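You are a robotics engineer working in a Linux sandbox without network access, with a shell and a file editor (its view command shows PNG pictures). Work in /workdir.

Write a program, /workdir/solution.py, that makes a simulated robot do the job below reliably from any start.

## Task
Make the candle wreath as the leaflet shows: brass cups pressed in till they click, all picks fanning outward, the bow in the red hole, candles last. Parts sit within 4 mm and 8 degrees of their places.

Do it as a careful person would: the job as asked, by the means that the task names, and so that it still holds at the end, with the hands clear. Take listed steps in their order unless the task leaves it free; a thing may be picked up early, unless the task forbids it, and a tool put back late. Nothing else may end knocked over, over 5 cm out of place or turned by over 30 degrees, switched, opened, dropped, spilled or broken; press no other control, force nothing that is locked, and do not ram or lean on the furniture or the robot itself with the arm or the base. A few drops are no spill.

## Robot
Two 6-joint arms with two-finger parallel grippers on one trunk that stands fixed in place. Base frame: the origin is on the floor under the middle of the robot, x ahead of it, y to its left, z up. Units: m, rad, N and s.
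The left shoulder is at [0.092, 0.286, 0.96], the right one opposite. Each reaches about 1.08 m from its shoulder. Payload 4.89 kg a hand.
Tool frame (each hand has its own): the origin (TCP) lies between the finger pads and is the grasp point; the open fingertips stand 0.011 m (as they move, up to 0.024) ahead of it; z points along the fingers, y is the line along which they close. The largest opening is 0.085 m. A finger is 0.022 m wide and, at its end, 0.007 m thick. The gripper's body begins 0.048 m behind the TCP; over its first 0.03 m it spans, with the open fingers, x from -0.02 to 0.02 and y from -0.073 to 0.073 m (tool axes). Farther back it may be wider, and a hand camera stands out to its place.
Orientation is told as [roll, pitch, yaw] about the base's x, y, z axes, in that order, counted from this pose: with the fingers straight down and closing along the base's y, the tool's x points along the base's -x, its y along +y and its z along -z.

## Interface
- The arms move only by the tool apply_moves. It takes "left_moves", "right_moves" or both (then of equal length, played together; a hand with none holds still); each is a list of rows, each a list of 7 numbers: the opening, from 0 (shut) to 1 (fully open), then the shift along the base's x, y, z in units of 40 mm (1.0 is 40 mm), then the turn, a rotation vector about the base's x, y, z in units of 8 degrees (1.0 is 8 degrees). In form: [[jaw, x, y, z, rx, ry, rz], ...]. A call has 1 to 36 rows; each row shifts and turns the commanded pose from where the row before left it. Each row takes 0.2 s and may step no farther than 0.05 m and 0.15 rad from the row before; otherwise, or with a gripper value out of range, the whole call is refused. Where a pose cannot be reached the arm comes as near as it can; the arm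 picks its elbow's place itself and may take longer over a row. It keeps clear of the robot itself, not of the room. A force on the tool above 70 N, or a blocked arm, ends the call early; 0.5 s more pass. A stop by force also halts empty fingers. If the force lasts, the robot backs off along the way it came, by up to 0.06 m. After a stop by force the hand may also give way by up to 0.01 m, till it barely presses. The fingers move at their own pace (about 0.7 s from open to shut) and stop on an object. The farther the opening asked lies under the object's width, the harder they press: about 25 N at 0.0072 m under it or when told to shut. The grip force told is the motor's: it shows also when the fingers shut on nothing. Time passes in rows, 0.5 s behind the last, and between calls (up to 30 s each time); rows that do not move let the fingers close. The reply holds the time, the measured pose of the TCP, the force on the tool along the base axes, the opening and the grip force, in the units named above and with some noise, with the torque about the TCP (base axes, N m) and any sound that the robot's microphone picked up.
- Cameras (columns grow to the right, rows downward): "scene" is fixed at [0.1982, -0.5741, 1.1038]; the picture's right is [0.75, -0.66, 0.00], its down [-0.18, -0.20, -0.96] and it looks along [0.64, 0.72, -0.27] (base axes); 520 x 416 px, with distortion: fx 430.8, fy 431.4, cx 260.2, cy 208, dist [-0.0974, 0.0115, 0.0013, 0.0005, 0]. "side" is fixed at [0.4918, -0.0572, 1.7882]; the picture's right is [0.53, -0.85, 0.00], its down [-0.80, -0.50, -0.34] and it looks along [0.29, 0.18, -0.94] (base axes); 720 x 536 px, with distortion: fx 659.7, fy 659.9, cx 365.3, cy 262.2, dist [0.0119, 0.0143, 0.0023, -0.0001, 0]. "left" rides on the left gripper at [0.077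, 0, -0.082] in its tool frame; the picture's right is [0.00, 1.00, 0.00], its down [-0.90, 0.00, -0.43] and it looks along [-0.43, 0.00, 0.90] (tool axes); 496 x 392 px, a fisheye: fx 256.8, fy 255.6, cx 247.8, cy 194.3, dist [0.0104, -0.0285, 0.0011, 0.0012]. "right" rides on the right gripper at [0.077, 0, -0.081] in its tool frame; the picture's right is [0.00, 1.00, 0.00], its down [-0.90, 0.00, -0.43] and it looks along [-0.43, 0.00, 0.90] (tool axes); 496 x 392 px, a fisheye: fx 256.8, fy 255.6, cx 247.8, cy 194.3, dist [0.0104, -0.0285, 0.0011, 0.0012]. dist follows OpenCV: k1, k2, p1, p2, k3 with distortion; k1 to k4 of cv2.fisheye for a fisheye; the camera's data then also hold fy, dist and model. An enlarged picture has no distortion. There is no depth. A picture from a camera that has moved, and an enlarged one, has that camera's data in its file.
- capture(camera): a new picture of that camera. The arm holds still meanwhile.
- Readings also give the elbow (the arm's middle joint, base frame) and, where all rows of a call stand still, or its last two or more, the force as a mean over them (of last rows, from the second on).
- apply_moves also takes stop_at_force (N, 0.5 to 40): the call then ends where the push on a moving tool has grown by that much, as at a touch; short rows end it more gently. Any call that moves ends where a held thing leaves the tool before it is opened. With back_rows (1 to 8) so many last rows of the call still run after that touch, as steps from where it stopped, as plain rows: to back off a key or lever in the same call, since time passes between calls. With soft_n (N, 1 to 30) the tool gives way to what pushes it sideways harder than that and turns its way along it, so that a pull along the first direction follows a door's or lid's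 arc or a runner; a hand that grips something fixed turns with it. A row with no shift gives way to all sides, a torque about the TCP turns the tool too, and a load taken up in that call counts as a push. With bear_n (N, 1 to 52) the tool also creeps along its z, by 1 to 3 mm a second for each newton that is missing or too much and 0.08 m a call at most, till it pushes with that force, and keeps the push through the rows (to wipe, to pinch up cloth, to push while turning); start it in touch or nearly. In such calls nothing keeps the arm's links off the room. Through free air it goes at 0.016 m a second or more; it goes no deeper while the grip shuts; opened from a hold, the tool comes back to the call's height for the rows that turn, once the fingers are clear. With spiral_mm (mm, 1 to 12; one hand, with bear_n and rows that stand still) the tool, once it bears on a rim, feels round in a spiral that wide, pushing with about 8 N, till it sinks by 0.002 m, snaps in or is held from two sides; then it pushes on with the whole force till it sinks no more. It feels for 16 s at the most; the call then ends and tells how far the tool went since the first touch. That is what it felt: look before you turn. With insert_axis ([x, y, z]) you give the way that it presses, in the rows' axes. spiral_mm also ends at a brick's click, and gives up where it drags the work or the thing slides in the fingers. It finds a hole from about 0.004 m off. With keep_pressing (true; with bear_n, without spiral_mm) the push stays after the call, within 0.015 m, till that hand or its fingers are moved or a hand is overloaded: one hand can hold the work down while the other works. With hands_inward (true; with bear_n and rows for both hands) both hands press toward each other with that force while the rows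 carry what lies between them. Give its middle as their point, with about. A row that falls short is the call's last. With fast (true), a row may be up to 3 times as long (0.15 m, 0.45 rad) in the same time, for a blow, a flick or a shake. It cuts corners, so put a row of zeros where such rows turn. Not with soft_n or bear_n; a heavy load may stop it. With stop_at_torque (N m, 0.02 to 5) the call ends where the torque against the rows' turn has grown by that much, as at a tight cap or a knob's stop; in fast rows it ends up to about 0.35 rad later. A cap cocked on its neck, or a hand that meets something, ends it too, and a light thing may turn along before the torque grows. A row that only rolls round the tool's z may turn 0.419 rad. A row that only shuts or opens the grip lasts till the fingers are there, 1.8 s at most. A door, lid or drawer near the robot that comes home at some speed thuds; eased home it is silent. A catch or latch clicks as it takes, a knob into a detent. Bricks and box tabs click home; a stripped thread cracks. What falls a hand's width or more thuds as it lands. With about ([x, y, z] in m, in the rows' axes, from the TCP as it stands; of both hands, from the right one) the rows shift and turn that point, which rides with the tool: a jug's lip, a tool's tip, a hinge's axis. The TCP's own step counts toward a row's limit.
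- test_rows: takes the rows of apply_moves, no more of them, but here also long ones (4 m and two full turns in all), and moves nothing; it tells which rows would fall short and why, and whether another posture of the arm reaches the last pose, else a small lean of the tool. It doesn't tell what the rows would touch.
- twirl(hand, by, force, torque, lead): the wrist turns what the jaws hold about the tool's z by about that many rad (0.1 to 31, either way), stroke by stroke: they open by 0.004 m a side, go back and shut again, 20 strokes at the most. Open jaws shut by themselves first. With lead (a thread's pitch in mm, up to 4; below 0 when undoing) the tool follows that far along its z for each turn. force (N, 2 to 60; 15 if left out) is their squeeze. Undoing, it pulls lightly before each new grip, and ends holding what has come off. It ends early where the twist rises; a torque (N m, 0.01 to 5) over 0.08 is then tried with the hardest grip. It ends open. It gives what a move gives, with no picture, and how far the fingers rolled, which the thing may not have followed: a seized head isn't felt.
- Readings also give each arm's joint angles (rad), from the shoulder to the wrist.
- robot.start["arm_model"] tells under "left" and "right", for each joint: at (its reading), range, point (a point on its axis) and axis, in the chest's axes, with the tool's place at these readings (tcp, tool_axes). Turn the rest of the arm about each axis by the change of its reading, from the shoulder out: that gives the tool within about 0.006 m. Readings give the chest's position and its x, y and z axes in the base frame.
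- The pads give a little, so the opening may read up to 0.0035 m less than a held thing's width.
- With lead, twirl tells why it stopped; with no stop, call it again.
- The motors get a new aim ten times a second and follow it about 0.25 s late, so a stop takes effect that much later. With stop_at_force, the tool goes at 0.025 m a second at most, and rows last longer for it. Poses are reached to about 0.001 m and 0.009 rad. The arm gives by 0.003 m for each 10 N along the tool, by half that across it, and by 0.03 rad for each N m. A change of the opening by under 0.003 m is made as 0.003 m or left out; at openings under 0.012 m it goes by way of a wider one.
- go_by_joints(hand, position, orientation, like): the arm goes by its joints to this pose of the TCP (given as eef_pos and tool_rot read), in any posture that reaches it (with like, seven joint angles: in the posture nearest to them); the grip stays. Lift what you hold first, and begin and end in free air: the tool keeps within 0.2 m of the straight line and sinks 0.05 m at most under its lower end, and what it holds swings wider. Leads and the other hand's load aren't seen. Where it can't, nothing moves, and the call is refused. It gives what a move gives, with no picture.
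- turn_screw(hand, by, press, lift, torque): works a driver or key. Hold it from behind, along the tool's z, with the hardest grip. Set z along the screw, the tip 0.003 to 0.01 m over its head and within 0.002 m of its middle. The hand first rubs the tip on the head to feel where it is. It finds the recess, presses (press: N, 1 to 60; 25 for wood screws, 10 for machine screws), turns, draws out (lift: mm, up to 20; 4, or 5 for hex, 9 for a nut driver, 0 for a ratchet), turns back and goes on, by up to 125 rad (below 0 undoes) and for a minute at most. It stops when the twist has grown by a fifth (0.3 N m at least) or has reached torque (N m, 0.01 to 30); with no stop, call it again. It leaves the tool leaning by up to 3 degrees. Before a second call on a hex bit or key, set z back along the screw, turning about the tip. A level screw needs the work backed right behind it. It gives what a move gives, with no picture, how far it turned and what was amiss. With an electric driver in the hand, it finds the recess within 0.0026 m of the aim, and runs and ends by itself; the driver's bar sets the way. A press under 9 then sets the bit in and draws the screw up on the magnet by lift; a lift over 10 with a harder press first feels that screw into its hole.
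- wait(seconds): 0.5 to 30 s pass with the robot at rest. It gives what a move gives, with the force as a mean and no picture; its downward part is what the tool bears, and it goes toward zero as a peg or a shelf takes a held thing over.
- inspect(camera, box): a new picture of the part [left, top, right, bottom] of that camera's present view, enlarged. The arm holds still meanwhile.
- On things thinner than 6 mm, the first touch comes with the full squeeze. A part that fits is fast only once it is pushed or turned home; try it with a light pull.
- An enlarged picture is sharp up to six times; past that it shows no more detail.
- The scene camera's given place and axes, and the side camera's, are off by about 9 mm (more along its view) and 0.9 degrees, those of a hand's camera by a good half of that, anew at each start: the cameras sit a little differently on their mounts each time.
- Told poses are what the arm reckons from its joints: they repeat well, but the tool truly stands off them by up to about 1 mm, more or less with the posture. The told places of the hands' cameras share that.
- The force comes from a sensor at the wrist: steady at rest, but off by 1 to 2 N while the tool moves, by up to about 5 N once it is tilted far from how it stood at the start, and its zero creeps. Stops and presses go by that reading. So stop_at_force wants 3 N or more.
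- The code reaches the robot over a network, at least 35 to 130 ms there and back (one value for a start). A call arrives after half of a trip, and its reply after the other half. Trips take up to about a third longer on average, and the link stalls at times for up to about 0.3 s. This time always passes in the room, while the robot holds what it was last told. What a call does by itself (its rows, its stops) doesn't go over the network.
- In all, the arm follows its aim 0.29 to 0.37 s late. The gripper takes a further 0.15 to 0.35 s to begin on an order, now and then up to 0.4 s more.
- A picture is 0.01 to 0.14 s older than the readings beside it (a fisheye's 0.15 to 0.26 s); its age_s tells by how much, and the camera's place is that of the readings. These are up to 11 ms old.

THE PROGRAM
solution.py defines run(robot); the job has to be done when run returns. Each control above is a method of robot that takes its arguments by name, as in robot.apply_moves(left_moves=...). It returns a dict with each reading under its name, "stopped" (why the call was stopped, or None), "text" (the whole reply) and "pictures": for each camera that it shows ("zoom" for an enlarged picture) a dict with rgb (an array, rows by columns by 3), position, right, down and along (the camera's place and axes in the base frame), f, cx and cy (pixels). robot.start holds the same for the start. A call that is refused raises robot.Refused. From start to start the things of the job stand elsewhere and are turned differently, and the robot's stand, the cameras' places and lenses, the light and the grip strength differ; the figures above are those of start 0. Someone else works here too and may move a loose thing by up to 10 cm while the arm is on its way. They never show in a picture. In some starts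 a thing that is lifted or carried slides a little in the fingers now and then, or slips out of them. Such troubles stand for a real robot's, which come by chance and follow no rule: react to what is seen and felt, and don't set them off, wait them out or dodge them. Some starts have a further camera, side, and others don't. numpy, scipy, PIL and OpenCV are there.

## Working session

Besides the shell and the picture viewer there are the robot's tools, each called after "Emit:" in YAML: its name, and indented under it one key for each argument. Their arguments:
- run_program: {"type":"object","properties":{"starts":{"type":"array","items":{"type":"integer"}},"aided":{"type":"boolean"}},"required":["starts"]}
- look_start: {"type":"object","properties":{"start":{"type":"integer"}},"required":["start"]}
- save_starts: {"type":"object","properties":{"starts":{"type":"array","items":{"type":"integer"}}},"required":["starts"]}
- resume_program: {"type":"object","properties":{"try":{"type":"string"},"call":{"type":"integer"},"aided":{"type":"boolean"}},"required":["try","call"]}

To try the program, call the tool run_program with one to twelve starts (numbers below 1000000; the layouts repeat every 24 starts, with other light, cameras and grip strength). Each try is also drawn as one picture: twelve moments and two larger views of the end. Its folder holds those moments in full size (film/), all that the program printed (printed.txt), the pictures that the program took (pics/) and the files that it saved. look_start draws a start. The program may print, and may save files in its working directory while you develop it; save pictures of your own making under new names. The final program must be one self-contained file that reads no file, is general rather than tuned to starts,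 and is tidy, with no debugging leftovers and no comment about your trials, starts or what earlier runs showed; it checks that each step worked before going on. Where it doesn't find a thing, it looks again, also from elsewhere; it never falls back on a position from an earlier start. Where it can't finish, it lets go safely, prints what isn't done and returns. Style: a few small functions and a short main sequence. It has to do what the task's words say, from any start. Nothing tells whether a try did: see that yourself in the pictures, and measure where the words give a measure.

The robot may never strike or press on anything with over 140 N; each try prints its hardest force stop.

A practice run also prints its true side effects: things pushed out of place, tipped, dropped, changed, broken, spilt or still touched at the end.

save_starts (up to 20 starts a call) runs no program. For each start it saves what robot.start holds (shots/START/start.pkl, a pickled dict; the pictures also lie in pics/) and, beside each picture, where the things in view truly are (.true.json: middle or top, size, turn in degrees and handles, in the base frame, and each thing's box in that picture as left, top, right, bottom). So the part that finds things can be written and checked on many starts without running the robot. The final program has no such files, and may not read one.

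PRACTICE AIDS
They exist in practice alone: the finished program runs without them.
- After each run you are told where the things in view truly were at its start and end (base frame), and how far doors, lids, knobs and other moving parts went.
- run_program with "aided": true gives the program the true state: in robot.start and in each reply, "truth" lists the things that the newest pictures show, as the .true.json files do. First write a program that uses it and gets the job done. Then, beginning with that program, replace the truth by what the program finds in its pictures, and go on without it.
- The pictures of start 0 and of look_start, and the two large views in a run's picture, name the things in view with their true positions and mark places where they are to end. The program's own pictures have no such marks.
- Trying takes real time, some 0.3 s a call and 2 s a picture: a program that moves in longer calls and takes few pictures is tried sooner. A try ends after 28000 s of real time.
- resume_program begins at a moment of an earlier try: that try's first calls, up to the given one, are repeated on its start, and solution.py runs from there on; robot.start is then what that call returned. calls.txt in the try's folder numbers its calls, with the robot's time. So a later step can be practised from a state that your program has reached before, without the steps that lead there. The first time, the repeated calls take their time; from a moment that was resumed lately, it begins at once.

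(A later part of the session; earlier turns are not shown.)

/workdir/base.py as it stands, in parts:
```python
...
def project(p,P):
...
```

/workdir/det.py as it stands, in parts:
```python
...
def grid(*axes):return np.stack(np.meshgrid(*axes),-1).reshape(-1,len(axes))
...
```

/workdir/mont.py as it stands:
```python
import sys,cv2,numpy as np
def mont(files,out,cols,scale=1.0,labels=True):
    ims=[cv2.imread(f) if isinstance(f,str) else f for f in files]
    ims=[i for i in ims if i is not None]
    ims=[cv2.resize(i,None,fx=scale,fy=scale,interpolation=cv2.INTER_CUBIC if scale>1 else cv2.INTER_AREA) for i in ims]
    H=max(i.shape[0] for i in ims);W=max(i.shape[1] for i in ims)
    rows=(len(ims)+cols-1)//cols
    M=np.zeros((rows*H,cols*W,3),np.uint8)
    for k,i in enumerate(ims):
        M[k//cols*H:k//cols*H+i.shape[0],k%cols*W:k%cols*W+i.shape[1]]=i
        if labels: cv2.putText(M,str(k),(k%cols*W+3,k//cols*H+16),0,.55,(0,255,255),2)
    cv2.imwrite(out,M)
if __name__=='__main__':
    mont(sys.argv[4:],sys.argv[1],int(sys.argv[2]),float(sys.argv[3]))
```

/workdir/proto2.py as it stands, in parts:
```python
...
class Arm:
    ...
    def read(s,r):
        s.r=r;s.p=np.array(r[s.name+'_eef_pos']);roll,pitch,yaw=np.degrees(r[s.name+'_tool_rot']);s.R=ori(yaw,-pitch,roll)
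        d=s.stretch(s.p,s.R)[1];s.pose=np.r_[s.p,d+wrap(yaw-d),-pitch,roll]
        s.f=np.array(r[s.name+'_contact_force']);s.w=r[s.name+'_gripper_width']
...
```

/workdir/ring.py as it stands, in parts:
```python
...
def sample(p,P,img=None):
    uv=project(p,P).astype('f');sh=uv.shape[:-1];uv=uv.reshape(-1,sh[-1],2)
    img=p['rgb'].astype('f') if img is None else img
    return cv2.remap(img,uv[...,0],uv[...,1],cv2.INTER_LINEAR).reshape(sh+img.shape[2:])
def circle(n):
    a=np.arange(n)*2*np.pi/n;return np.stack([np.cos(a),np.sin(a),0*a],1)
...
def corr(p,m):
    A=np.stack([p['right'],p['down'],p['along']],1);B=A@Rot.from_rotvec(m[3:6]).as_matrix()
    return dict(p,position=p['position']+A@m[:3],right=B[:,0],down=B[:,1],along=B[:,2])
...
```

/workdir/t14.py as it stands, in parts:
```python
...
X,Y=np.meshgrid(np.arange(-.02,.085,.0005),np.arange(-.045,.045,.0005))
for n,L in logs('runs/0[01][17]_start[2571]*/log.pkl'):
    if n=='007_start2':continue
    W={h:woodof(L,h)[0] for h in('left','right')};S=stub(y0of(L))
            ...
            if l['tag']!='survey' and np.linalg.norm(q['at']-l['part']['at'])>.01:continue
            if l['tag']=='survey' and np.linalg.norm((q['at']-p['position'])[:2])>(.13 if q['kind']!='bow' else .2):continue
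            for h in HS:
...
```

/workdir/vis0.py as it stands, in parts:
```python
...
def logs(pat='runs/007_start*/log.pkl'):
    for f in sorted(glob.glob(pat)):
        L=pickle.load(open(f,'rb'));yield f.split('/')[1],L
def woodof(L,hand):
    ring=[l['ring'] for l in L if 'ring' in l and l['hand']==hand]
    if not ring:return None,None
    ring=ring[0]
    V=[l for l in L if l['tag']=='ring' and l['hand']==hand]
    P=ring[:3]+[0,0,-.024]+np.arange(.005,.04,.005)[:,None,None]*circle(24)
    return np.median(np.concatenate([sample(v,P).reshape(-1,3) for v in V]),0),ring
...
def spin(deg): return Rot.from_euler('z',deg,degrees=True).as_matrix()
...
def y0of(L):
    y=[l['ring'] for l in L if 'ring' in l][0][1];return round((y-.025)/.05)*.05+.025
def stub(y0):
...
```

```bash
cd /workdir; cat > edge.py <<'EOF'
ARC=np.linspace(.25,np.pi-.25,10)
def near(r,h):return [np.c_[r*np.cos(ARC),-r*np.sin(ARC),0*ARC+h,0*ARC]]
def far(r,h):return near(-r,h)
def sides(r,h0,h1):return [np.linspace([s*r,0,h0,0],[s*r,0,h1,0],len(ARC)) for s in(1,-1)]
def ball(r,h):return [np.c_[r*np.cos(ARC),0*ARC,0*ARC+h,s*r*np.sin(ARC)] for s in(1,-1)]
EDGES={'pick':near(8.5,0)+near(6.5,3)+sides(6.5,5,22)+ball(7,31),
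 'cup':near(16.5,0)+sides(14,5,20)+far(14,22)+near(11,20)+near(14,21),
 'candle':sides(10.5,22,50)+sides(10.5,52,80)+far(10.5,84)+near(11.5,17),
 'bow':near(8.5,0)+sides(7,5,20)+sides(8.5,27,38)+far(8.5,39)}
def unit(v):return v/np.linalg.norm(v,axis=-1,keepdims=True)
def edge_map(rgb,blur):
    x=cv2.GaussianBlur(np.log(rgb.astype('f')+15),(0,0),blur);gy,gx=np.gradient(x,axis=(0,1))
    z=((gx+1j*gy)**2).sum(-1);z/=abs(z)+(.06/blur)**2
    return np.dstack([z.real,z.imag]).astype('f')
def outline(p,kind,at,axis):
    d=unit(at+axis*.02-p['position']);t=unit(np.cross(axis,d));axis=np.broadcast_to(axis,d.shape)
    B=np.stack([t,np.cross(t,axis),axis,np.cross(d,t)],1)
    return at[:,None,None]+np.array(EDGES.get(kind,EDGES['pick']))/1000@B[:,None]
def edge_score(pics,kind,at,axis,each=False):
    s=0
    for p in pics:
        P=outline(p,kind,at,axis);uv=project(p,P);T=np.gradient(uv[...,0]+1j*uv[...,1],axis=-1)**2
        J=sample(p,P.reshape(len(P),-1,3),p['edges']).reshape(T.shape+(2,))
        s=s-(J[...,0]*T.real+J[...,1]*T.imag)/abs(T)
    return s.mean(2)/len(pics) if each else s.mean((1,2))/len(pics)
def peak(G,s,soft=.015):
    w=np.exp((s-s.max())/soft);return w@G/w.sum(),s.max()
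def refine(p,q,reach=.008):
    axis=spin(q['yaw'])@[0 if q['kind'] in('cup','candle') else .045,0,1];at=q['at']
    for r in(reach,.0012):
        G=at+grid(*[np.linspace(-r,r,25)]*2,[0]);at,s=peak(G,edge_score([p],q['kind'],G,axis))
    return at,s,axis
def draw(p,kind,at,axis,k=3,half=110):
    P=project(p,outline(p,kind,at[None],axis)[0]);c=P.mean((0,1));im=cv2.warpAffine(p['rgb'][...,::-1].copy(),np.float32([[k,0,k*(half-c[0])],[0,k,k*(half-c[1])]]),(2*half*k,)*2,flags=cv2.INTER_CUBIC)
    for u in ((P-c+half)*k).reshape(-1,2):cv2.circle(im,tuple(int(x*4) for x in u),5,(255,0,255),-1,cv2.LINE_AA,2)
    return im
EOF
cat > t16.py <<'EOF'
for f in('vis0','col','det','edge'):exec(open(f+'.py').read())
from mont import mont
np.set_printoptions(precision=1,suppress=True,linewidth=200)
I={};R={}
for n,L in logs('runs/0[01][17]_start[2571]*/log.pkl'):
    if n=='007_start2':continue
    S=stub(y0of(L))
    for l in L:
        if l['tag'] not in('src','src2') or (l['tag']=='src' and l['part']['kind']=='bow'):continue
        p=corr(l,l['m']);p['edges']=edge_map(p['rgb'],1.5)
        q=dict(S[l['part']['i']]);ring=woodof(L,l['hand'])[1];a=q['at'].copy();q['at']=a+[0,0,ring[2]-.764]
        at,s,axis=refine(p,q);k=q['kind'] if q['kind'] in EDGES else 'pick'
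        R.setdefault(k,[]).append(np.r_[(at-a)[:2]*1e3,s*10,edge_score([p],k,at[None],axis,True)[0]*10])
        I.setdefault(k,[]).append(draw(p,k,at,axis,*((2,150) if k=='candle' else (4,75))))
for k in R:print(k,'mean',np.mean(R[k],0),'sd',np.std(R[k],0)[:3],'min',np.min(R[k],0)[:3],'max',np.max(R[k],0)[:3])
mont([I['pick'][0],I['pick'][4],I['pick'][7],I['cup'][0],I['cup'][4],I['candle'][0],I['candle'][2],I['bow'][0]],'v/a.png',4,.78)
EOF
python3 t16.py
```

```text
Traceback (most recent call last):
  File "/workdir/t16.py", line 11, in <module>
    q=dict(S[l['part']['i']]);ring=woodof(L,l['hand'])[1];a=q['at'].copy();q['at']=a+[0,0,ring[2]-.764]
             ~~~~~~~~~^^^^^
KeyError: 'i'
```

View /workdir/v/a.png

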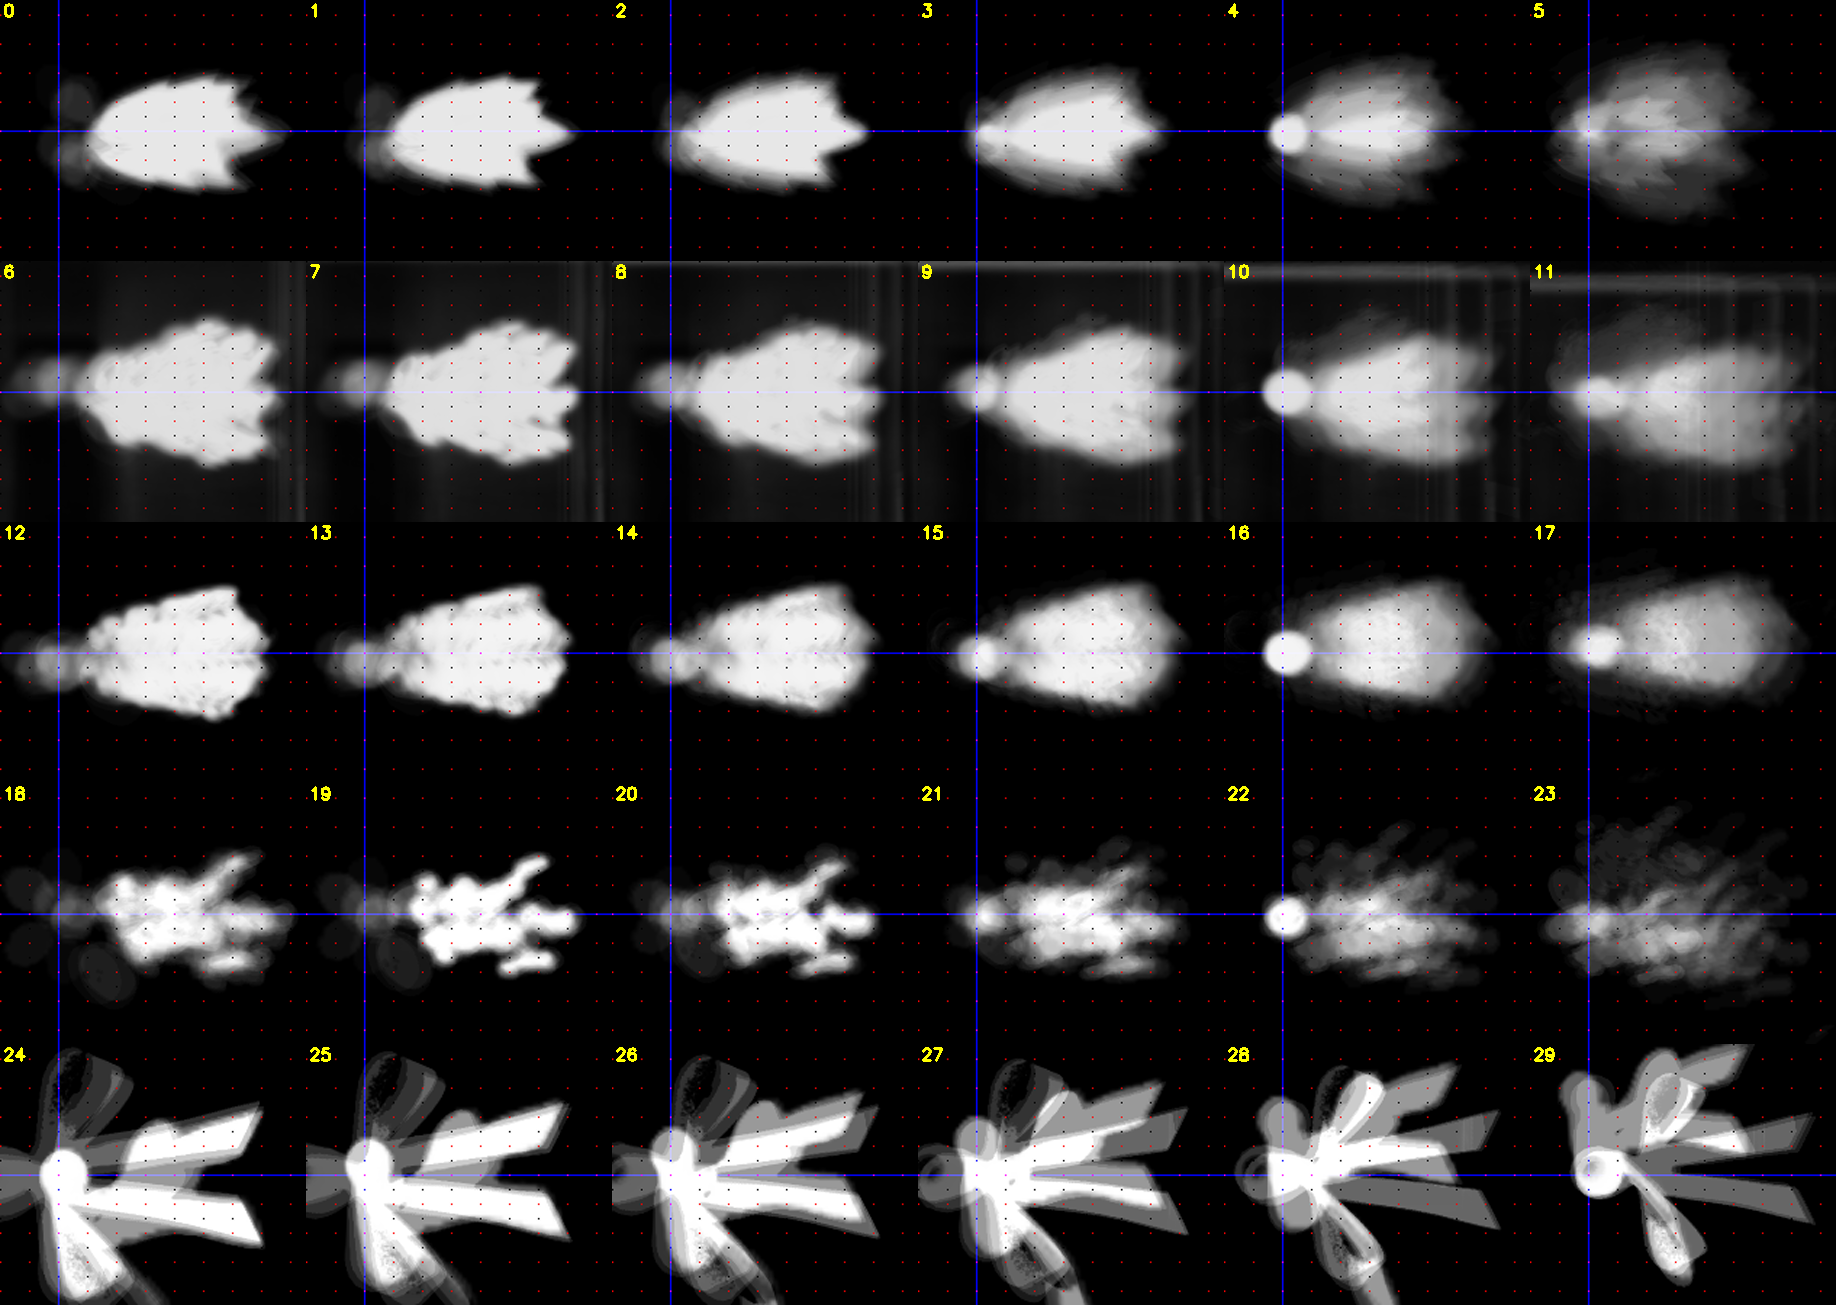

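```bash
cd /workdir && ls && wc -l *.py && cat base.py ring.py
```

```text
base.py
cal3.npy
col.py
det.py
e1.py
e2.py
e3.py
edge.py
lib.py
mont.py
pics
proto.py
proto2.py
ring.py
runs
sh.py
shots
solution.py
start0
t1.py
t10.py
t11.py
t12.py
t13.py
t14.py
t15.py
t16.py
t2.py
t3.py
t4.py
t5.py
t6.py
t7.py
t8.py
t9.py
v
vis0.py
   53 base.py
   10 col.py
   38 det.py
   17 e1.py
   47 e2.py
   26 e3.py
   36 edge.py
   35 lib.py
   14 mont.py
  158 proto.py
  176 proto2.py
   65 ring.py
    8 sh.py
  294 solution.py
   10 t1.py
   14 t10.py
   30 t11.py
   11 t12.py
    5 t13.py
   24 t14.py
   13 t15.py
   16 t16.py
    8 t2.py
    5 t3.py
   33 t4.py
    3 t5.py
   32 t6.py
    7 t7.py
   12 t8.py
   15 t9.py
   27 vis0.py
 1242 total
import numpy as np, cv2, json, time, pickle
from scipy.spatial.transform import Rotation as Rot
DOWN=np.diag([-1.,1.,-1.])
def ori(yaw,tilt=0.):
    return Rot.from_euler('yz',[-tilt,yaw],degrees=True).as_matrix()@DOWN
def project(p,P):
    P=np.asarray(P,float)-np.asarray(p['position'])
    x,y,z=P@np.asarray(p['right']),P@np.asarray(p['down']),P@np.asarray(p['along'])
    m=p.get('model');d=p.get('dist')
    if m=='fisheye':
        r=np.hypot(x,y)+1e-12;t=np.arctan2(r,z);s=t*(1+d[0]*t**2+d[1]*t**4+d[2]*t**6+d[3]*t**8)/r
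        a,b=x*s,y*s
    else:
        a,b=x/z,y/z
        if m=='radial':
            r2=a*a+b*b;k=1+d[0]*r2+d[1]*r2**2+d[4]*r2**3
            a,b=a*k+2*d[2]*a*b+d[3]*(r2+2*a*a),b*k+d[2]*(r2+2*b*b)+2*d[3]*a*b
    return np.stack([p['f']*a+p['cx'],p.get('fy',p['f'])*b+p['cy']],-1)
LOG=[]
class Hand:
    def __init__(s,robot,name):
        s.robot,s.name=robot,name;s.jaw=1.;s.read(robot.start)
    def read(s,r):
        s.r=r;s.p=np.array(r[s.name+'_eef_pos']);s.R=Rot.from_euler('xyz',r[s.name+'_tool_rot']).as_matrix()@DOWN
        s.f=np.array(r[s.name+'_contact_force']);s.w=r[s.name+'_gripper_width']
    def go(s,*poses,jaw=None,step=.035,hold=1,**kw):
        if jaw is not None:s.jaw=jaw
        rows=[];p,R=s.p,s.R
        for q,Q in poses:
            q=p if q is None else np.array(q);Q=R if Q is None else Q
            d=q-p;w=Rot.from_matrix(Q@R.T).as_rotvec()
            n=int(max(np.linalg.norm(d)/step,np.linalg.norm(w)/.13))+1
            rows+=[[s.jaw,*(d/n/.04),*(np.degrees(w)/n/8)]]*n;p,R=q,Q
        rows+=[[s.jaw,0,0,0,0,0,0]]*hold
        while rows:
            t=time.time()
            r=s.robot.apply_moves(**{s.name+'_moves':[[float(x) for x in w] for w in rows[:36]]},**kw);rows=rows[36:];s.read(r)
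            print(s.name[0],r['t'],s.p,'err',np.round((s.p-p)*1e3,1),'rot',np.round(Rot.from_matrix(s.R@R.T).as_rotvec(degrees=True),2),'F',s.f,'w',s.w,r[s.name+'_gripper_force'],'stop',r['stopped'])
            x=[l for l in r['text'].split('\n') if not l.startswith(('left_','right_','chest','t:')) and 'joints allow' not in l]
            if x:print('   TEXT',x)
            if r['stopped']:break
        return r
    def shot(s,box=None,tag=''):
        t=time.time()
        r=s.robot.capture(camera=s.name) if box is None else s.robot.inspect(camera=s.name,box=[int(b) for b in box])
        p=r['pictures'][s.name if box is None else 'zoom']
        print('shot',tag)
        LOG.append(dict(p,hand=s.name,p=s.p,R=s.R,tag=tag));pickle.dump(LOG,open('log.pkl','wb'))
        return p
    def zoom(s,P,half,tag=''):
        c=dict(s.robot.start['pictures'][s.name]);st=Hand(s.robot,s.name)
        u=project(c,st.p+st.R@s.R.T@(np.array(P)-s.p))
        return s.shot([max(0,u[0]-half*1.26),max(0,u[1]-half),min(495,u[0]+half*1.26),min(391,u[1]+half)],tag)
from scipy.optimize import least_squares
RING_RADIUS=.095
def rays(p,uv):
    uv=np.asarray(uv,float)
    a=(uv[...,0]-p['cx'])/p['f'];b=(uv[...,1]-p['cy'])/p.get('fy',p['f'])
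    if p.get('model')=='fisheye':
        r=np.hypot(a,b)+1e-9;t=r.copy()
        for _ in range(8): t=r/np.polyval([*p['dist'][::-1],1],t*t)
        a,b,c=a/r*np.sin(t),b/r*np.sin(t),np.cos(t)
    else: c=np.ones_like(a)
    return a[...,None]*p['right']+b[...,None]*p['down']+c[...,None]*p['along']
def hit(p,uv,z):
    d=rays(p,uv);return p['position']+d*((z-p['position'][2])/d[...,2])[...,None]
def sample(p,P,img=None):
    uv=project(p,P).astype('f');sh=uv.shape[:-1];uv=uv.reshape(-1,sh[-1],2)
    img=p['rgb'].astype('f') if img is None else img
    return cv2.remap(img,uv[...,0],uv[...,1],cv2.INTER_LINEAR).reshape(sh+img.shape[2:])
def circle(n):
    a=np.arange(n)*2*np.pi/n;return np.stack([np.cos(a),np.sin(a),0*a],1)
def holes(r,R=RING_RADIUS):
    return r[:3]+R*Rot.from_euler('z',r[3]).apply(circle(16))
def corr(p,m):
    A=np.stack([p['right'],p['down'],p['along']],1);B=A@Rot.from_rotvec(m[3:6]).as_matrix()
    return dict(p,position=p['position']+A@m[:3],right=B[:,0],down=B[:,1],along=B[:,2])
def find_ring(p):
    g=np.log(p['rgb'].max(2).astype('f')+20)
    k=np.max([cv2.GaussianBlur(g,(0,0),s*1.8)-cv2.GaussianBlur(g,(0,0),s) for s in (1.2,1.8,2.7,4)],0)
    v,u=np.nonzero((k==cv2.dilate(k,np.ones((7,7))))&(k>.12))
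    o=np.argsort(-k[v,u])[:150];d=rays(p,np.stack([u,v],1)[o]);d=d[d[:,2]<-.3]
    q=(d[:,0]+1j*d[:,1])/-d[:,2];turn=np.exp(2j*np.pi*np.arange(16)/16);best=(9,None)
    for a in q:
        c=(q-a*turn[3])/(1-turn[3]);h=RING_RADIUS/(abs(a-c)+1e-9);c=c[(h>.12)&(h<.7)]
        if not len(c):continue
        e=abs((c[:,None]+(a-c)[:,None]*turn)[...,None]-q)/abs(a-c)[:,None,None]
        s=np.exp(-(e.min(2)/.08)**2).sum(1);i=s.argmax()
        if s[i]>best[0]:
            ok=e[i].min(1)<.1;best=s[i],np.linalg.lstsq(np.stack([turn*0+1,turn],1)[ok],q[e[i].argmin(1)[ok]],rcond=None)[0]
    if best[1] is None:return None
    c,a=best[1];h=RING_RADIUS/abs(a);r=np.array([*(p['position']+h*np.array([c.real,c.imag,-1])),np.angle(a)])
    col=np.median(sample(p,holes(r)[:,None]+.0095*circle(16)),1)
    s=[col[i,0]-2*col[i,1]+sum(col[(i+j)%16,1] for j in(3,8,13))/3 for i in range(16)]
    r[3]+=np.argmax(s)*np.pi/8
    return r
def hole_centre(p,P,reach=.003):
    g=cv2.GaussianBlur(p['rgb'].max(2).astype('f'),(0,0),.7);C=circle(32);P=np.array(P)
    s=np.linspace(-reach,reach,41);G=P+np.stack([*np.meshgrid(s,s),np.zeros((len(s),)*2)],-1).reshape(-1,3)
    P=G[(sample(p,G[:,None]+.0067*C,g)-sample(p,G[:,None]+.0043*C,g)).mean(1).argmax()]
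    r=np.arange(.004,.007,.0001)
    for _ in range(2):
        d=np.gradient(sample(p,P+r[:,None]*C[:,None],g),axis=1).clip(0)**4+1e-9;e=d@r/d.sum(1)
        s=np.linalg.lstsq(C+[0,0,1],e,rcond=None)[0];P=P+[s[0],s[1],0]
    ok=np.std(e-(C+[0,0,1])@s)<.0003 and abs(s[2]-.0055)<.0006
    return P if ok else None
def calibrate(views,ring,freeR=False):
    x=np.r_[ring,np.zeros(6),RING_RADIUS]
    for reach in(.017,.003):
        obs=[]
        for p in views:
            q=corr(p,x[4:10])
            D=[(i,hole_centre(q,P,reach)) for i,P in enumerate(holes(x[:4],x[10]))];D=[d for d in D if d[1] is not None]
            if len(D)>3:obs.append((p,[d[0] for d in D],project(q,[d[1] for d in D])))
        f=lambda x:np.concatenate([(project(corr(p,x[4:10]),holes(x[:4],x[10])[i])-o).ravel() for p,i,o in obs]+[x[4:10]/[.003,.003,.003,.008,.008,.008],[(x[10]-RING_RADIUS)*(1 if freeR else 1e6)]])
        s=least_squares(f,x,loss='soft_l1',f_scale=.5);x=s.x
    print('calib',x.round(4).tolist(),np.std(s.fun).round(3),[len(o[1]) for o in obs])
    return x[:4],x[4:10]
```

```bash
cd /workdir && cat proto2.py
```

```text
import itertools
UP=np.array([0,0,1.])
def spin(deg): return Rot.from_euler('z',deg,degrees=True).as_matrix()
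def wrap(a): return (a+180)%360-180
def turn(yaw,tilt=0.,roll=0.):
    return Rot.from_euler('ZYX',[yaw,-tilt,roll],degrees=True).as_matrix()
def ori(*a):return turn(*a)@DOWN
class Arm:
    def __init__(s,robot,name):
        s.robot,s.name=robot,name;s.side=1 if name=='left' else -1;s.jaw=1.
        s.base=np.array(robot.start['arm_model'][name]['point'][0])+robot.start['chest position']
        s.read(robot.start);s.aim=s.pose.copy();s.angles=s.pose[3:];s.m=np.zeros(6);s.parked=False;s.p0,s.R0=s.p,s.R
    def read(s,r):
        s.r=r;s.p=np.array(r[s.name+'_eef_pos']);roll,pitch,yaw=np.degrees(r[s.name+'_tool_rot']);s.R=ori(yaw,-pitch,roll)
        d=s.stretch(s.p,s.R)[1];s.pose=np.r_[s.p,d+wrap(yaw-d),-pitch,roll]
        s.f=np.array(r[s.name+'_contact_force']);s.w=r[s.name+'_gripper_width']
    def stretch(s,p,R):
        z=R[:,2];W=p-.242*z-s.base;d=np.arctan2(W[1],W[0])+s.side*np.arcsin(.134/np.hypot(W[0],W[1]))
        a=np.cross(z,[-np.sin(d),np.cos(d),0]);W=W-.1*a/np.linalg.norm(a)
        return np.hypot(W[0]*np.cos(d)+W[1]*np.sin(d),W[2]),np.degrees(d)
    def go(s,*poses,width=None,step=.04,hold=1,touch=False,**kw):
        if width is not None:s.jaw=width/.085
        rows=[]
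        for q,*o in poses:
            if o:s.angles=np.r_[o,0,0][:3]
            to=np.r_[q,s.angles];d=to-s.aim
            n=int(max(np.linalg.norm(d[:3])/step,np.linalg.norm(d[3:])/7))+1
            for i in range(n):
                w=Rot.from_matrix(turn(*(s.aim+d*(i+1)/n)[3:])@turn(*(s.aim+d*i/n)[3:]).T).as_rotvec(degrees=True)
                rows.append([s.jaw,*(d[:3]/n/.04),*(w/8)])
            s.aim=to
        rows+=[[s.jaw,0,0,0,0,0,0]]*hold;s.parked=False
        while rows:
            r=s.robot.apply_moves(**{s.name+'_moves':[[float(x) for x in w] for w in rows[:36]]},**kw);rows=rows[36:];s.read(r)
            x=[l for l in r['text'].split('\n') if not l.startswith(('left_','right_','chest','t:','stopped in')) and 'joints allow' not in l]
            print(' ',s.name[0],r['t'],s.p,'err',np.round((s.pose-s.aim)*[1e3,1e3,1e3,1,1,1],1),'F',s.f,'w',s.w,kw or '',(r['stopped'] or '')[:110],x or '')
            cut=r['stopped'] or 'out of reach' in r['text']
            if cut:break
        e=s.pose-s.aim
        if cut or kw.get('bear_n'):s.aim=s.pose.copy()
        elif poses and not touch:s.aim+=e*(1 if np.linalg.norm(e[:3])>.002 else .5)
        return r
    def shot(s,box=None,tag='',**info):
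        r=s.robot.capture(camera=s.name) if box is None else s.robot.inspect(camera=s.name,box=[int(b) for b in box])
        p=r['pictures'][s.name if box is None else 'zoom'];s.truth=r.get('truth')
        LOG.append(dict(p,hand=s.name,p=s.p,R=s.R,tag=tag,m=s.m,truth=s.truth,t=s.r['t'],**info))
        return corr(p,s.m)
    def zoom(s,P,half,tag='',**info):
        u=project(s.robot.start['pictures'][s.name],s.p0+s.R0@s.R.T@(np.array(P)-s.p))
        return s.shot([max(0,u[0]-half),max(0,u[1]-half),min(495,u[0]+half),min(391,u[1]+half)],tag,**info)
    def view(s,P,yaw,tilt,dist):
        for tilt in range(tilt,45,4):
            Q=ori(yaw,tilt);p=np.array(P)-Q@(np.array([-.33,0,.94])*dist+[.077,0,-.082])
            if s.stretch(p,Q)[0]<.8:break
        else:return False
        s.go((p,yaw,tilt));return True
    def park(s):
        if not s.parked:s.go(([.5,.48*s.side,1.03],0,0))
        s.parked=True
def stand(kind):
    if kind=='cup':return [(0,0,.0165,.003),(0,0,.014,.022)]
    if kind=='candle':return [(0,0,.0105,.098)]
    if kind=='bow':return [(0,0,.0085,.04),(.016,0,.006,.04),*[(x,s*y,r,h) for s in(1,-1) for x,y,r,h in((.022,.014,.006,.048),(.032,.026,.008,.054),(.04,.012,.01,.015),(.06,.02,.01,.008))]]
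    return [(0,0,.007,.037),(.016,0,.007,.013),(.028,0,.013,.018),(.042,0,.018,.021),(.055,.008,.015,.021),(.055,-.008,.015,.021)]
def pillars(parts):
    return np.array([[*(q['at']+spin(q['yaw'])@[x,y,h]),r] for q in parts for x,y,r,h in stand(q['kind'])])
def hull(width):
    P=[(x,s*(width/2+y),z) for s in(1,-1) for x in(-.011,0,.011) for y,z in((0,.024),(.007,.024),(.013,.015),(.015,0),(.017,-.012),(.031,-.025),(.02,-.025))]
    P+=[(x,y,-.048) for x in(-.02,.02) for y in(-.07,-.035,0,.035,.07)]
    P+=[(.077+a*.9+c*.43,b,-.082+a*.43-c*.9) for a in(-.024,0,.024) for b in(-.024,0,.024) for c in(-.003,.028)]
    return np.array(P)
def clearance(P,O):
    d=np.hypot(P[:,None,0]-O[:,0],P[:,None,1]-O[:,1])-O[:,3];h=P[:,None,2]-O[:,2]
    return np.where((d>0)&(h>0),np.hypot(d,h),np.maximum(d,h)).min()
SPEC={'cup':dict(dia=.028,low=.005,open=.042,peg=.014),'candle':dict(dia=.021,low=.05,open=.035,peg=.017),'bow':dict(dia=.017,low=.019,open=.028,peg=.014),'pick':dict(dia=.014,low=.018,open=.026,peg=.014)}
def spec(q):return SPEC.get(q['kind'],SPEC['pick'])
def hold_at(q,yaw,tilt):
    t=np.radians(tilt);return UP*(spec(q)['low']+.012*np.cos(t)+.011*abs(np.sin(t)))-.012*ori(yaw,tilt)[:,2]-spin(q['yaw'])[:,0]*(.005 if q['kind']=='bow' else 0)
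def pose_cost(arm,q,yaw,tilt,O):
    R=ori(yaw,tilt);p=q['at']+hold_at(q,yaw,tilt);L,d=arm.stretch(p+UP*.08,R)
    if L>.805 or abs(yaw-d)>160:return np.inf
    c=clearance(p+hull(spec(q)['open'])@R.T,O)
    return max(0,L-.76)*60+(max(0,.008-c)/.004)**2+(abs(yaw-d)/160)**2+(100 if c<0 else 0)+max(0,-arm.side*p[1])*12
def plan(arms,q,goal,parts):
    others=[o for o in parts if o is not q];O=pillars(others);best=(np.inf,)
    own=lambda q:np.vstack([O,pillars([q])[1:]]) if q['kind'] not in('cup','candle') else O
    A,B=own(q),own(goal)
    for arm in arms:
        if arm.stretch(q['at'],ori(0,35))[0]>.9:continue
        for tilt in(0,10,15,20,25,30,35):
            ys=np.arange(-180,181,10);a=np.array([pose_cost(arm,q,y,tilt,A) for y in ys])+((tilt-10)/20)**2
            if q['kind'] in('cup','candle'):
                b=np.array([pose_cost(arm,goal,y,tilt,B) for y in ys]);c=a[:,None]+b+(abs(ys[:,None]-ys)/90)**2
                i,j=np.unravel_index(c.argmin(),c.shape);best=min(best,(c[i,j],arm,ys[i],ys[j],tilt),key=lambda t:t[0])
            else:
                for y,c in zip(ys,a):
                    if c>=best[0]:continue
                    y2=wrap(y+goal['yaw']-q['yaw'])
                    c+=pose_cost(arm,goal,y2,tilt,B)+(wrap(y-q['yaw'])/80)**2+((y2-y)/150)**2
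                    best=min(best,(c,arm,y,y2,tilt),key=lambda t:t[0])
    return best
STEPS=[('cup',(8,3,13)),('willow',(4,9,14)),('bud',(5,10,15)),('fern',(6,11,1)),('berry',(7,12,2)),('bow',(0,)),('candle',(8,3,13))]
def layout(ring):
    Z=spin(np.degrees(ring[3])-180);L=[]
    def add(k,x,y,yaw=0,z=-.006):L.append(dict(kind=k,at=ring[:3]+Z@[x,y,z],yaw=yaw+np.degrees(ring[3])-180,placed=False))
    for k,x,y in(('berry',.035,.1985),('bud',-.048,.198),('fern',-.13,.1985),('willow',.035,.3185),('berry',-.047,.3185),('willow',-.129,.318)):add(k,x,y,90)
    for k,x,y in(('berry',.033,-.1985),('fern',-.048,-.1985),('bud',-.13,-.198),('willow',.033,-.318),('fern',-.048,-.318),('bud',-.13,-.3185)):add(k,x,y,-90)
    for y in(.2258,.2958,.3658):add('cup',.125,y)
    for y in(-.174,-.225,-.276):add('candle',.125,y,0,-.023)
    add('bow',.125,-.3285,-90)
    return L
def goal_of(kind,k,ring):
    return dict(kind=kind,at=holes(ring)[k]+UP*(.005 if kind=='candle' else 0),yaw=np.degrees(ring[3])+22.5*k+(0,5,0,-5)[k%4],placed=True)
def assign(arms,kind,ks,ring,parts):
    Q=[q for q in parts if q['kind']==kind and not q['placed']]
    P={(i,k):plan(arms,q,goal_of(kind,k,ring),parts) for i,q in enumerate(Q) for k in ks}
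    best=min(itertools.permutations(range(len(Q)),len(ks)),key=lambda o:sum(P[i,k][0] for i,k in zip(o,ks)))
    return Q[best[0]],P[best[0],ks[0]]
def cal(h):
    h.go(([.66,.05*h.side,1.08],0,0),width=.085)
    ring=find_ring(h.shot(tag='find'));V=[];h.ring=ring;d0=h.stretch(ring[:3],ori(0))[1]
    for yaw,tilt,d in((0,32,.25),(-70*h.side,12,.27),(0,0,.27),(70*h.side,12,.27)):
        if h.view(ring[:3],d0+yaw,tilt,d):V.append(h.zoom(ring[:3],33/d,'ring'))
    h.ring,h.m=calibrate(V,ring)
    for x,y,yaw,tilt in((.0,.2,0,0),(.0,.34,0,0),(.1,.3,0,10),(-.06,.27,0,-15)):
        h.view(h.ring[:3]+[x,y*h.side,0],yaw,tilt,.3);h.shot(tag='survey',ring=h.ring)
    h.park()
def report(h,q):
    for t in sorted(h.truth or [],key=lambda t:np.linalg.norm(np.array(t['centre'])[:2]-q['at'][:2]-(spin(q['yaw'])[:2,0]*.033 if 'pick' in t['name'] else 0)))[:1]:print('   truth',t['name'],t['centre'],t['yaw'],t['tilt'],t['foot_top_z'],'want',round(wrap(q['yaw']),1))
BOX=[160,130,340,310]
def transfer(h,q,k,y1,y2,tilt):
    S=spec(q);g=goal_of(q['kind'],k,h.ring);top=h.ring[2]+.15
    src=layout(h.ring)[q['i']];a=src['at']+hold_at(src,y1,tilt)
    if q['kind']=='bow':
        h.view(src['at']+UP*.02,0,15,.23);h.zoom(src['at']+UP*.02,85,'src2',part=src)
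    h.go(([*a[:2],max(top-.02,a[2]+.07)],y1,tilt),width=S['open'])
    h.zoom(src['at']+UP*(.06 if q['kind']=='candle' else .02),85,'src',part=src)
    h.go((a+UP*.03,),(a,),step=.02)
    h.go(width=0);h.shot(BOX,'grip',part=src)
    e=h.p-a;e-=h.R[:,1]*(e@h.R[:,1]);b=g['at']+spin(y2-y1)@(hold_at(src,y1,tilt)+e)
    lift=.105 if q['kind'] in('bow','candle') else .075
    r=h.go((a+UP*.02,),(a+UP*(lift+.006),),step=.02)
    if not r['stopped']:r=h.go((b+UP*lift,y2,tilt),(b+UP*.05,))
    if not r['stopped']:r=h.go((b+UP*(S['peg']+.006),),step=.02)
    h.shot(BOX,'hover',part=g)
    if r['stopped'] or h.w<.008:
        print('LOST');h.go((h.p+UP*.08,),width=.085);h.shot(tag='lost');h.go(hold=10);h.shot(tag='lost');print(h.truth);return
    for dx,dy in((0,0),(.003,0),(-.003,0),(0,.003),(0,-.003)):
        c=b+spin(y2)@[dx,dy,0]
        if dx or dy:h.go((h.p+UP*.006,),(c+UP*(S['peg']+.004),),step=.01)
        h.go((c+UP*(S['peg']+.003),),(c-UP*.006,),stop_at_force=7,step=.004,hold=0)
        if h.p[2]-b[2]<(.008 if q['kind']=='cup' else .002):break
        print('   MISS',round((h.p[2]-b[2])*1e3,1));h.shot(BOX,'miss',part=g)
    if q['kind']=='cup':h.go((h.p-UP*.02,),stop_at_force=22,step=.004,hold=0)
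    print('   depth',round((h.p[2]-b[2])*1e3,1))
    h.go(hold=2);h.shot(BOX,'seat',part=g)
    h.go(width=S['open'])
    h.go((h.p+UP*.04,),([*b[:2],max(top-.02,b[2]+.07)],),step=.02)
    h.zoom(g['at']+UP*(.06 if q['kind']=='candle' else .02),85,'done',part=g);report(h,g)
def run(robot):
  try:
    arms=[Arm(robot,'left'),Arm(robot,'right')]
    arms[1].park()
    for h in arms:cal(h)
    ring=arms[0].ring;parts=layout(ring)
    for i,q in enumerate(parts):q['i']=i
    for kind,ks in STEPS:
        for n,k in enumerate(ks):
            q,(c,h,y1,y2,tilt)=assign(arms,kind,ks[n:],ring,parts)
            print(kind,k,h.name,round(c,1),y1,round(y2),tilt)
            for o in arms:
                if o is not h:o.park()
            transfer(h,q,k,y1,y2,tilt);q.update(goal_of(kind,k,ring))
    for h in arms:h.park()
    arms[0].view(ring[:3],0,0,.33);arms[0].zoom(ring[:3],140,'final');arms[0].park()
  finally:pickle.dump(LOG,open('log.pkl','wb'))
```

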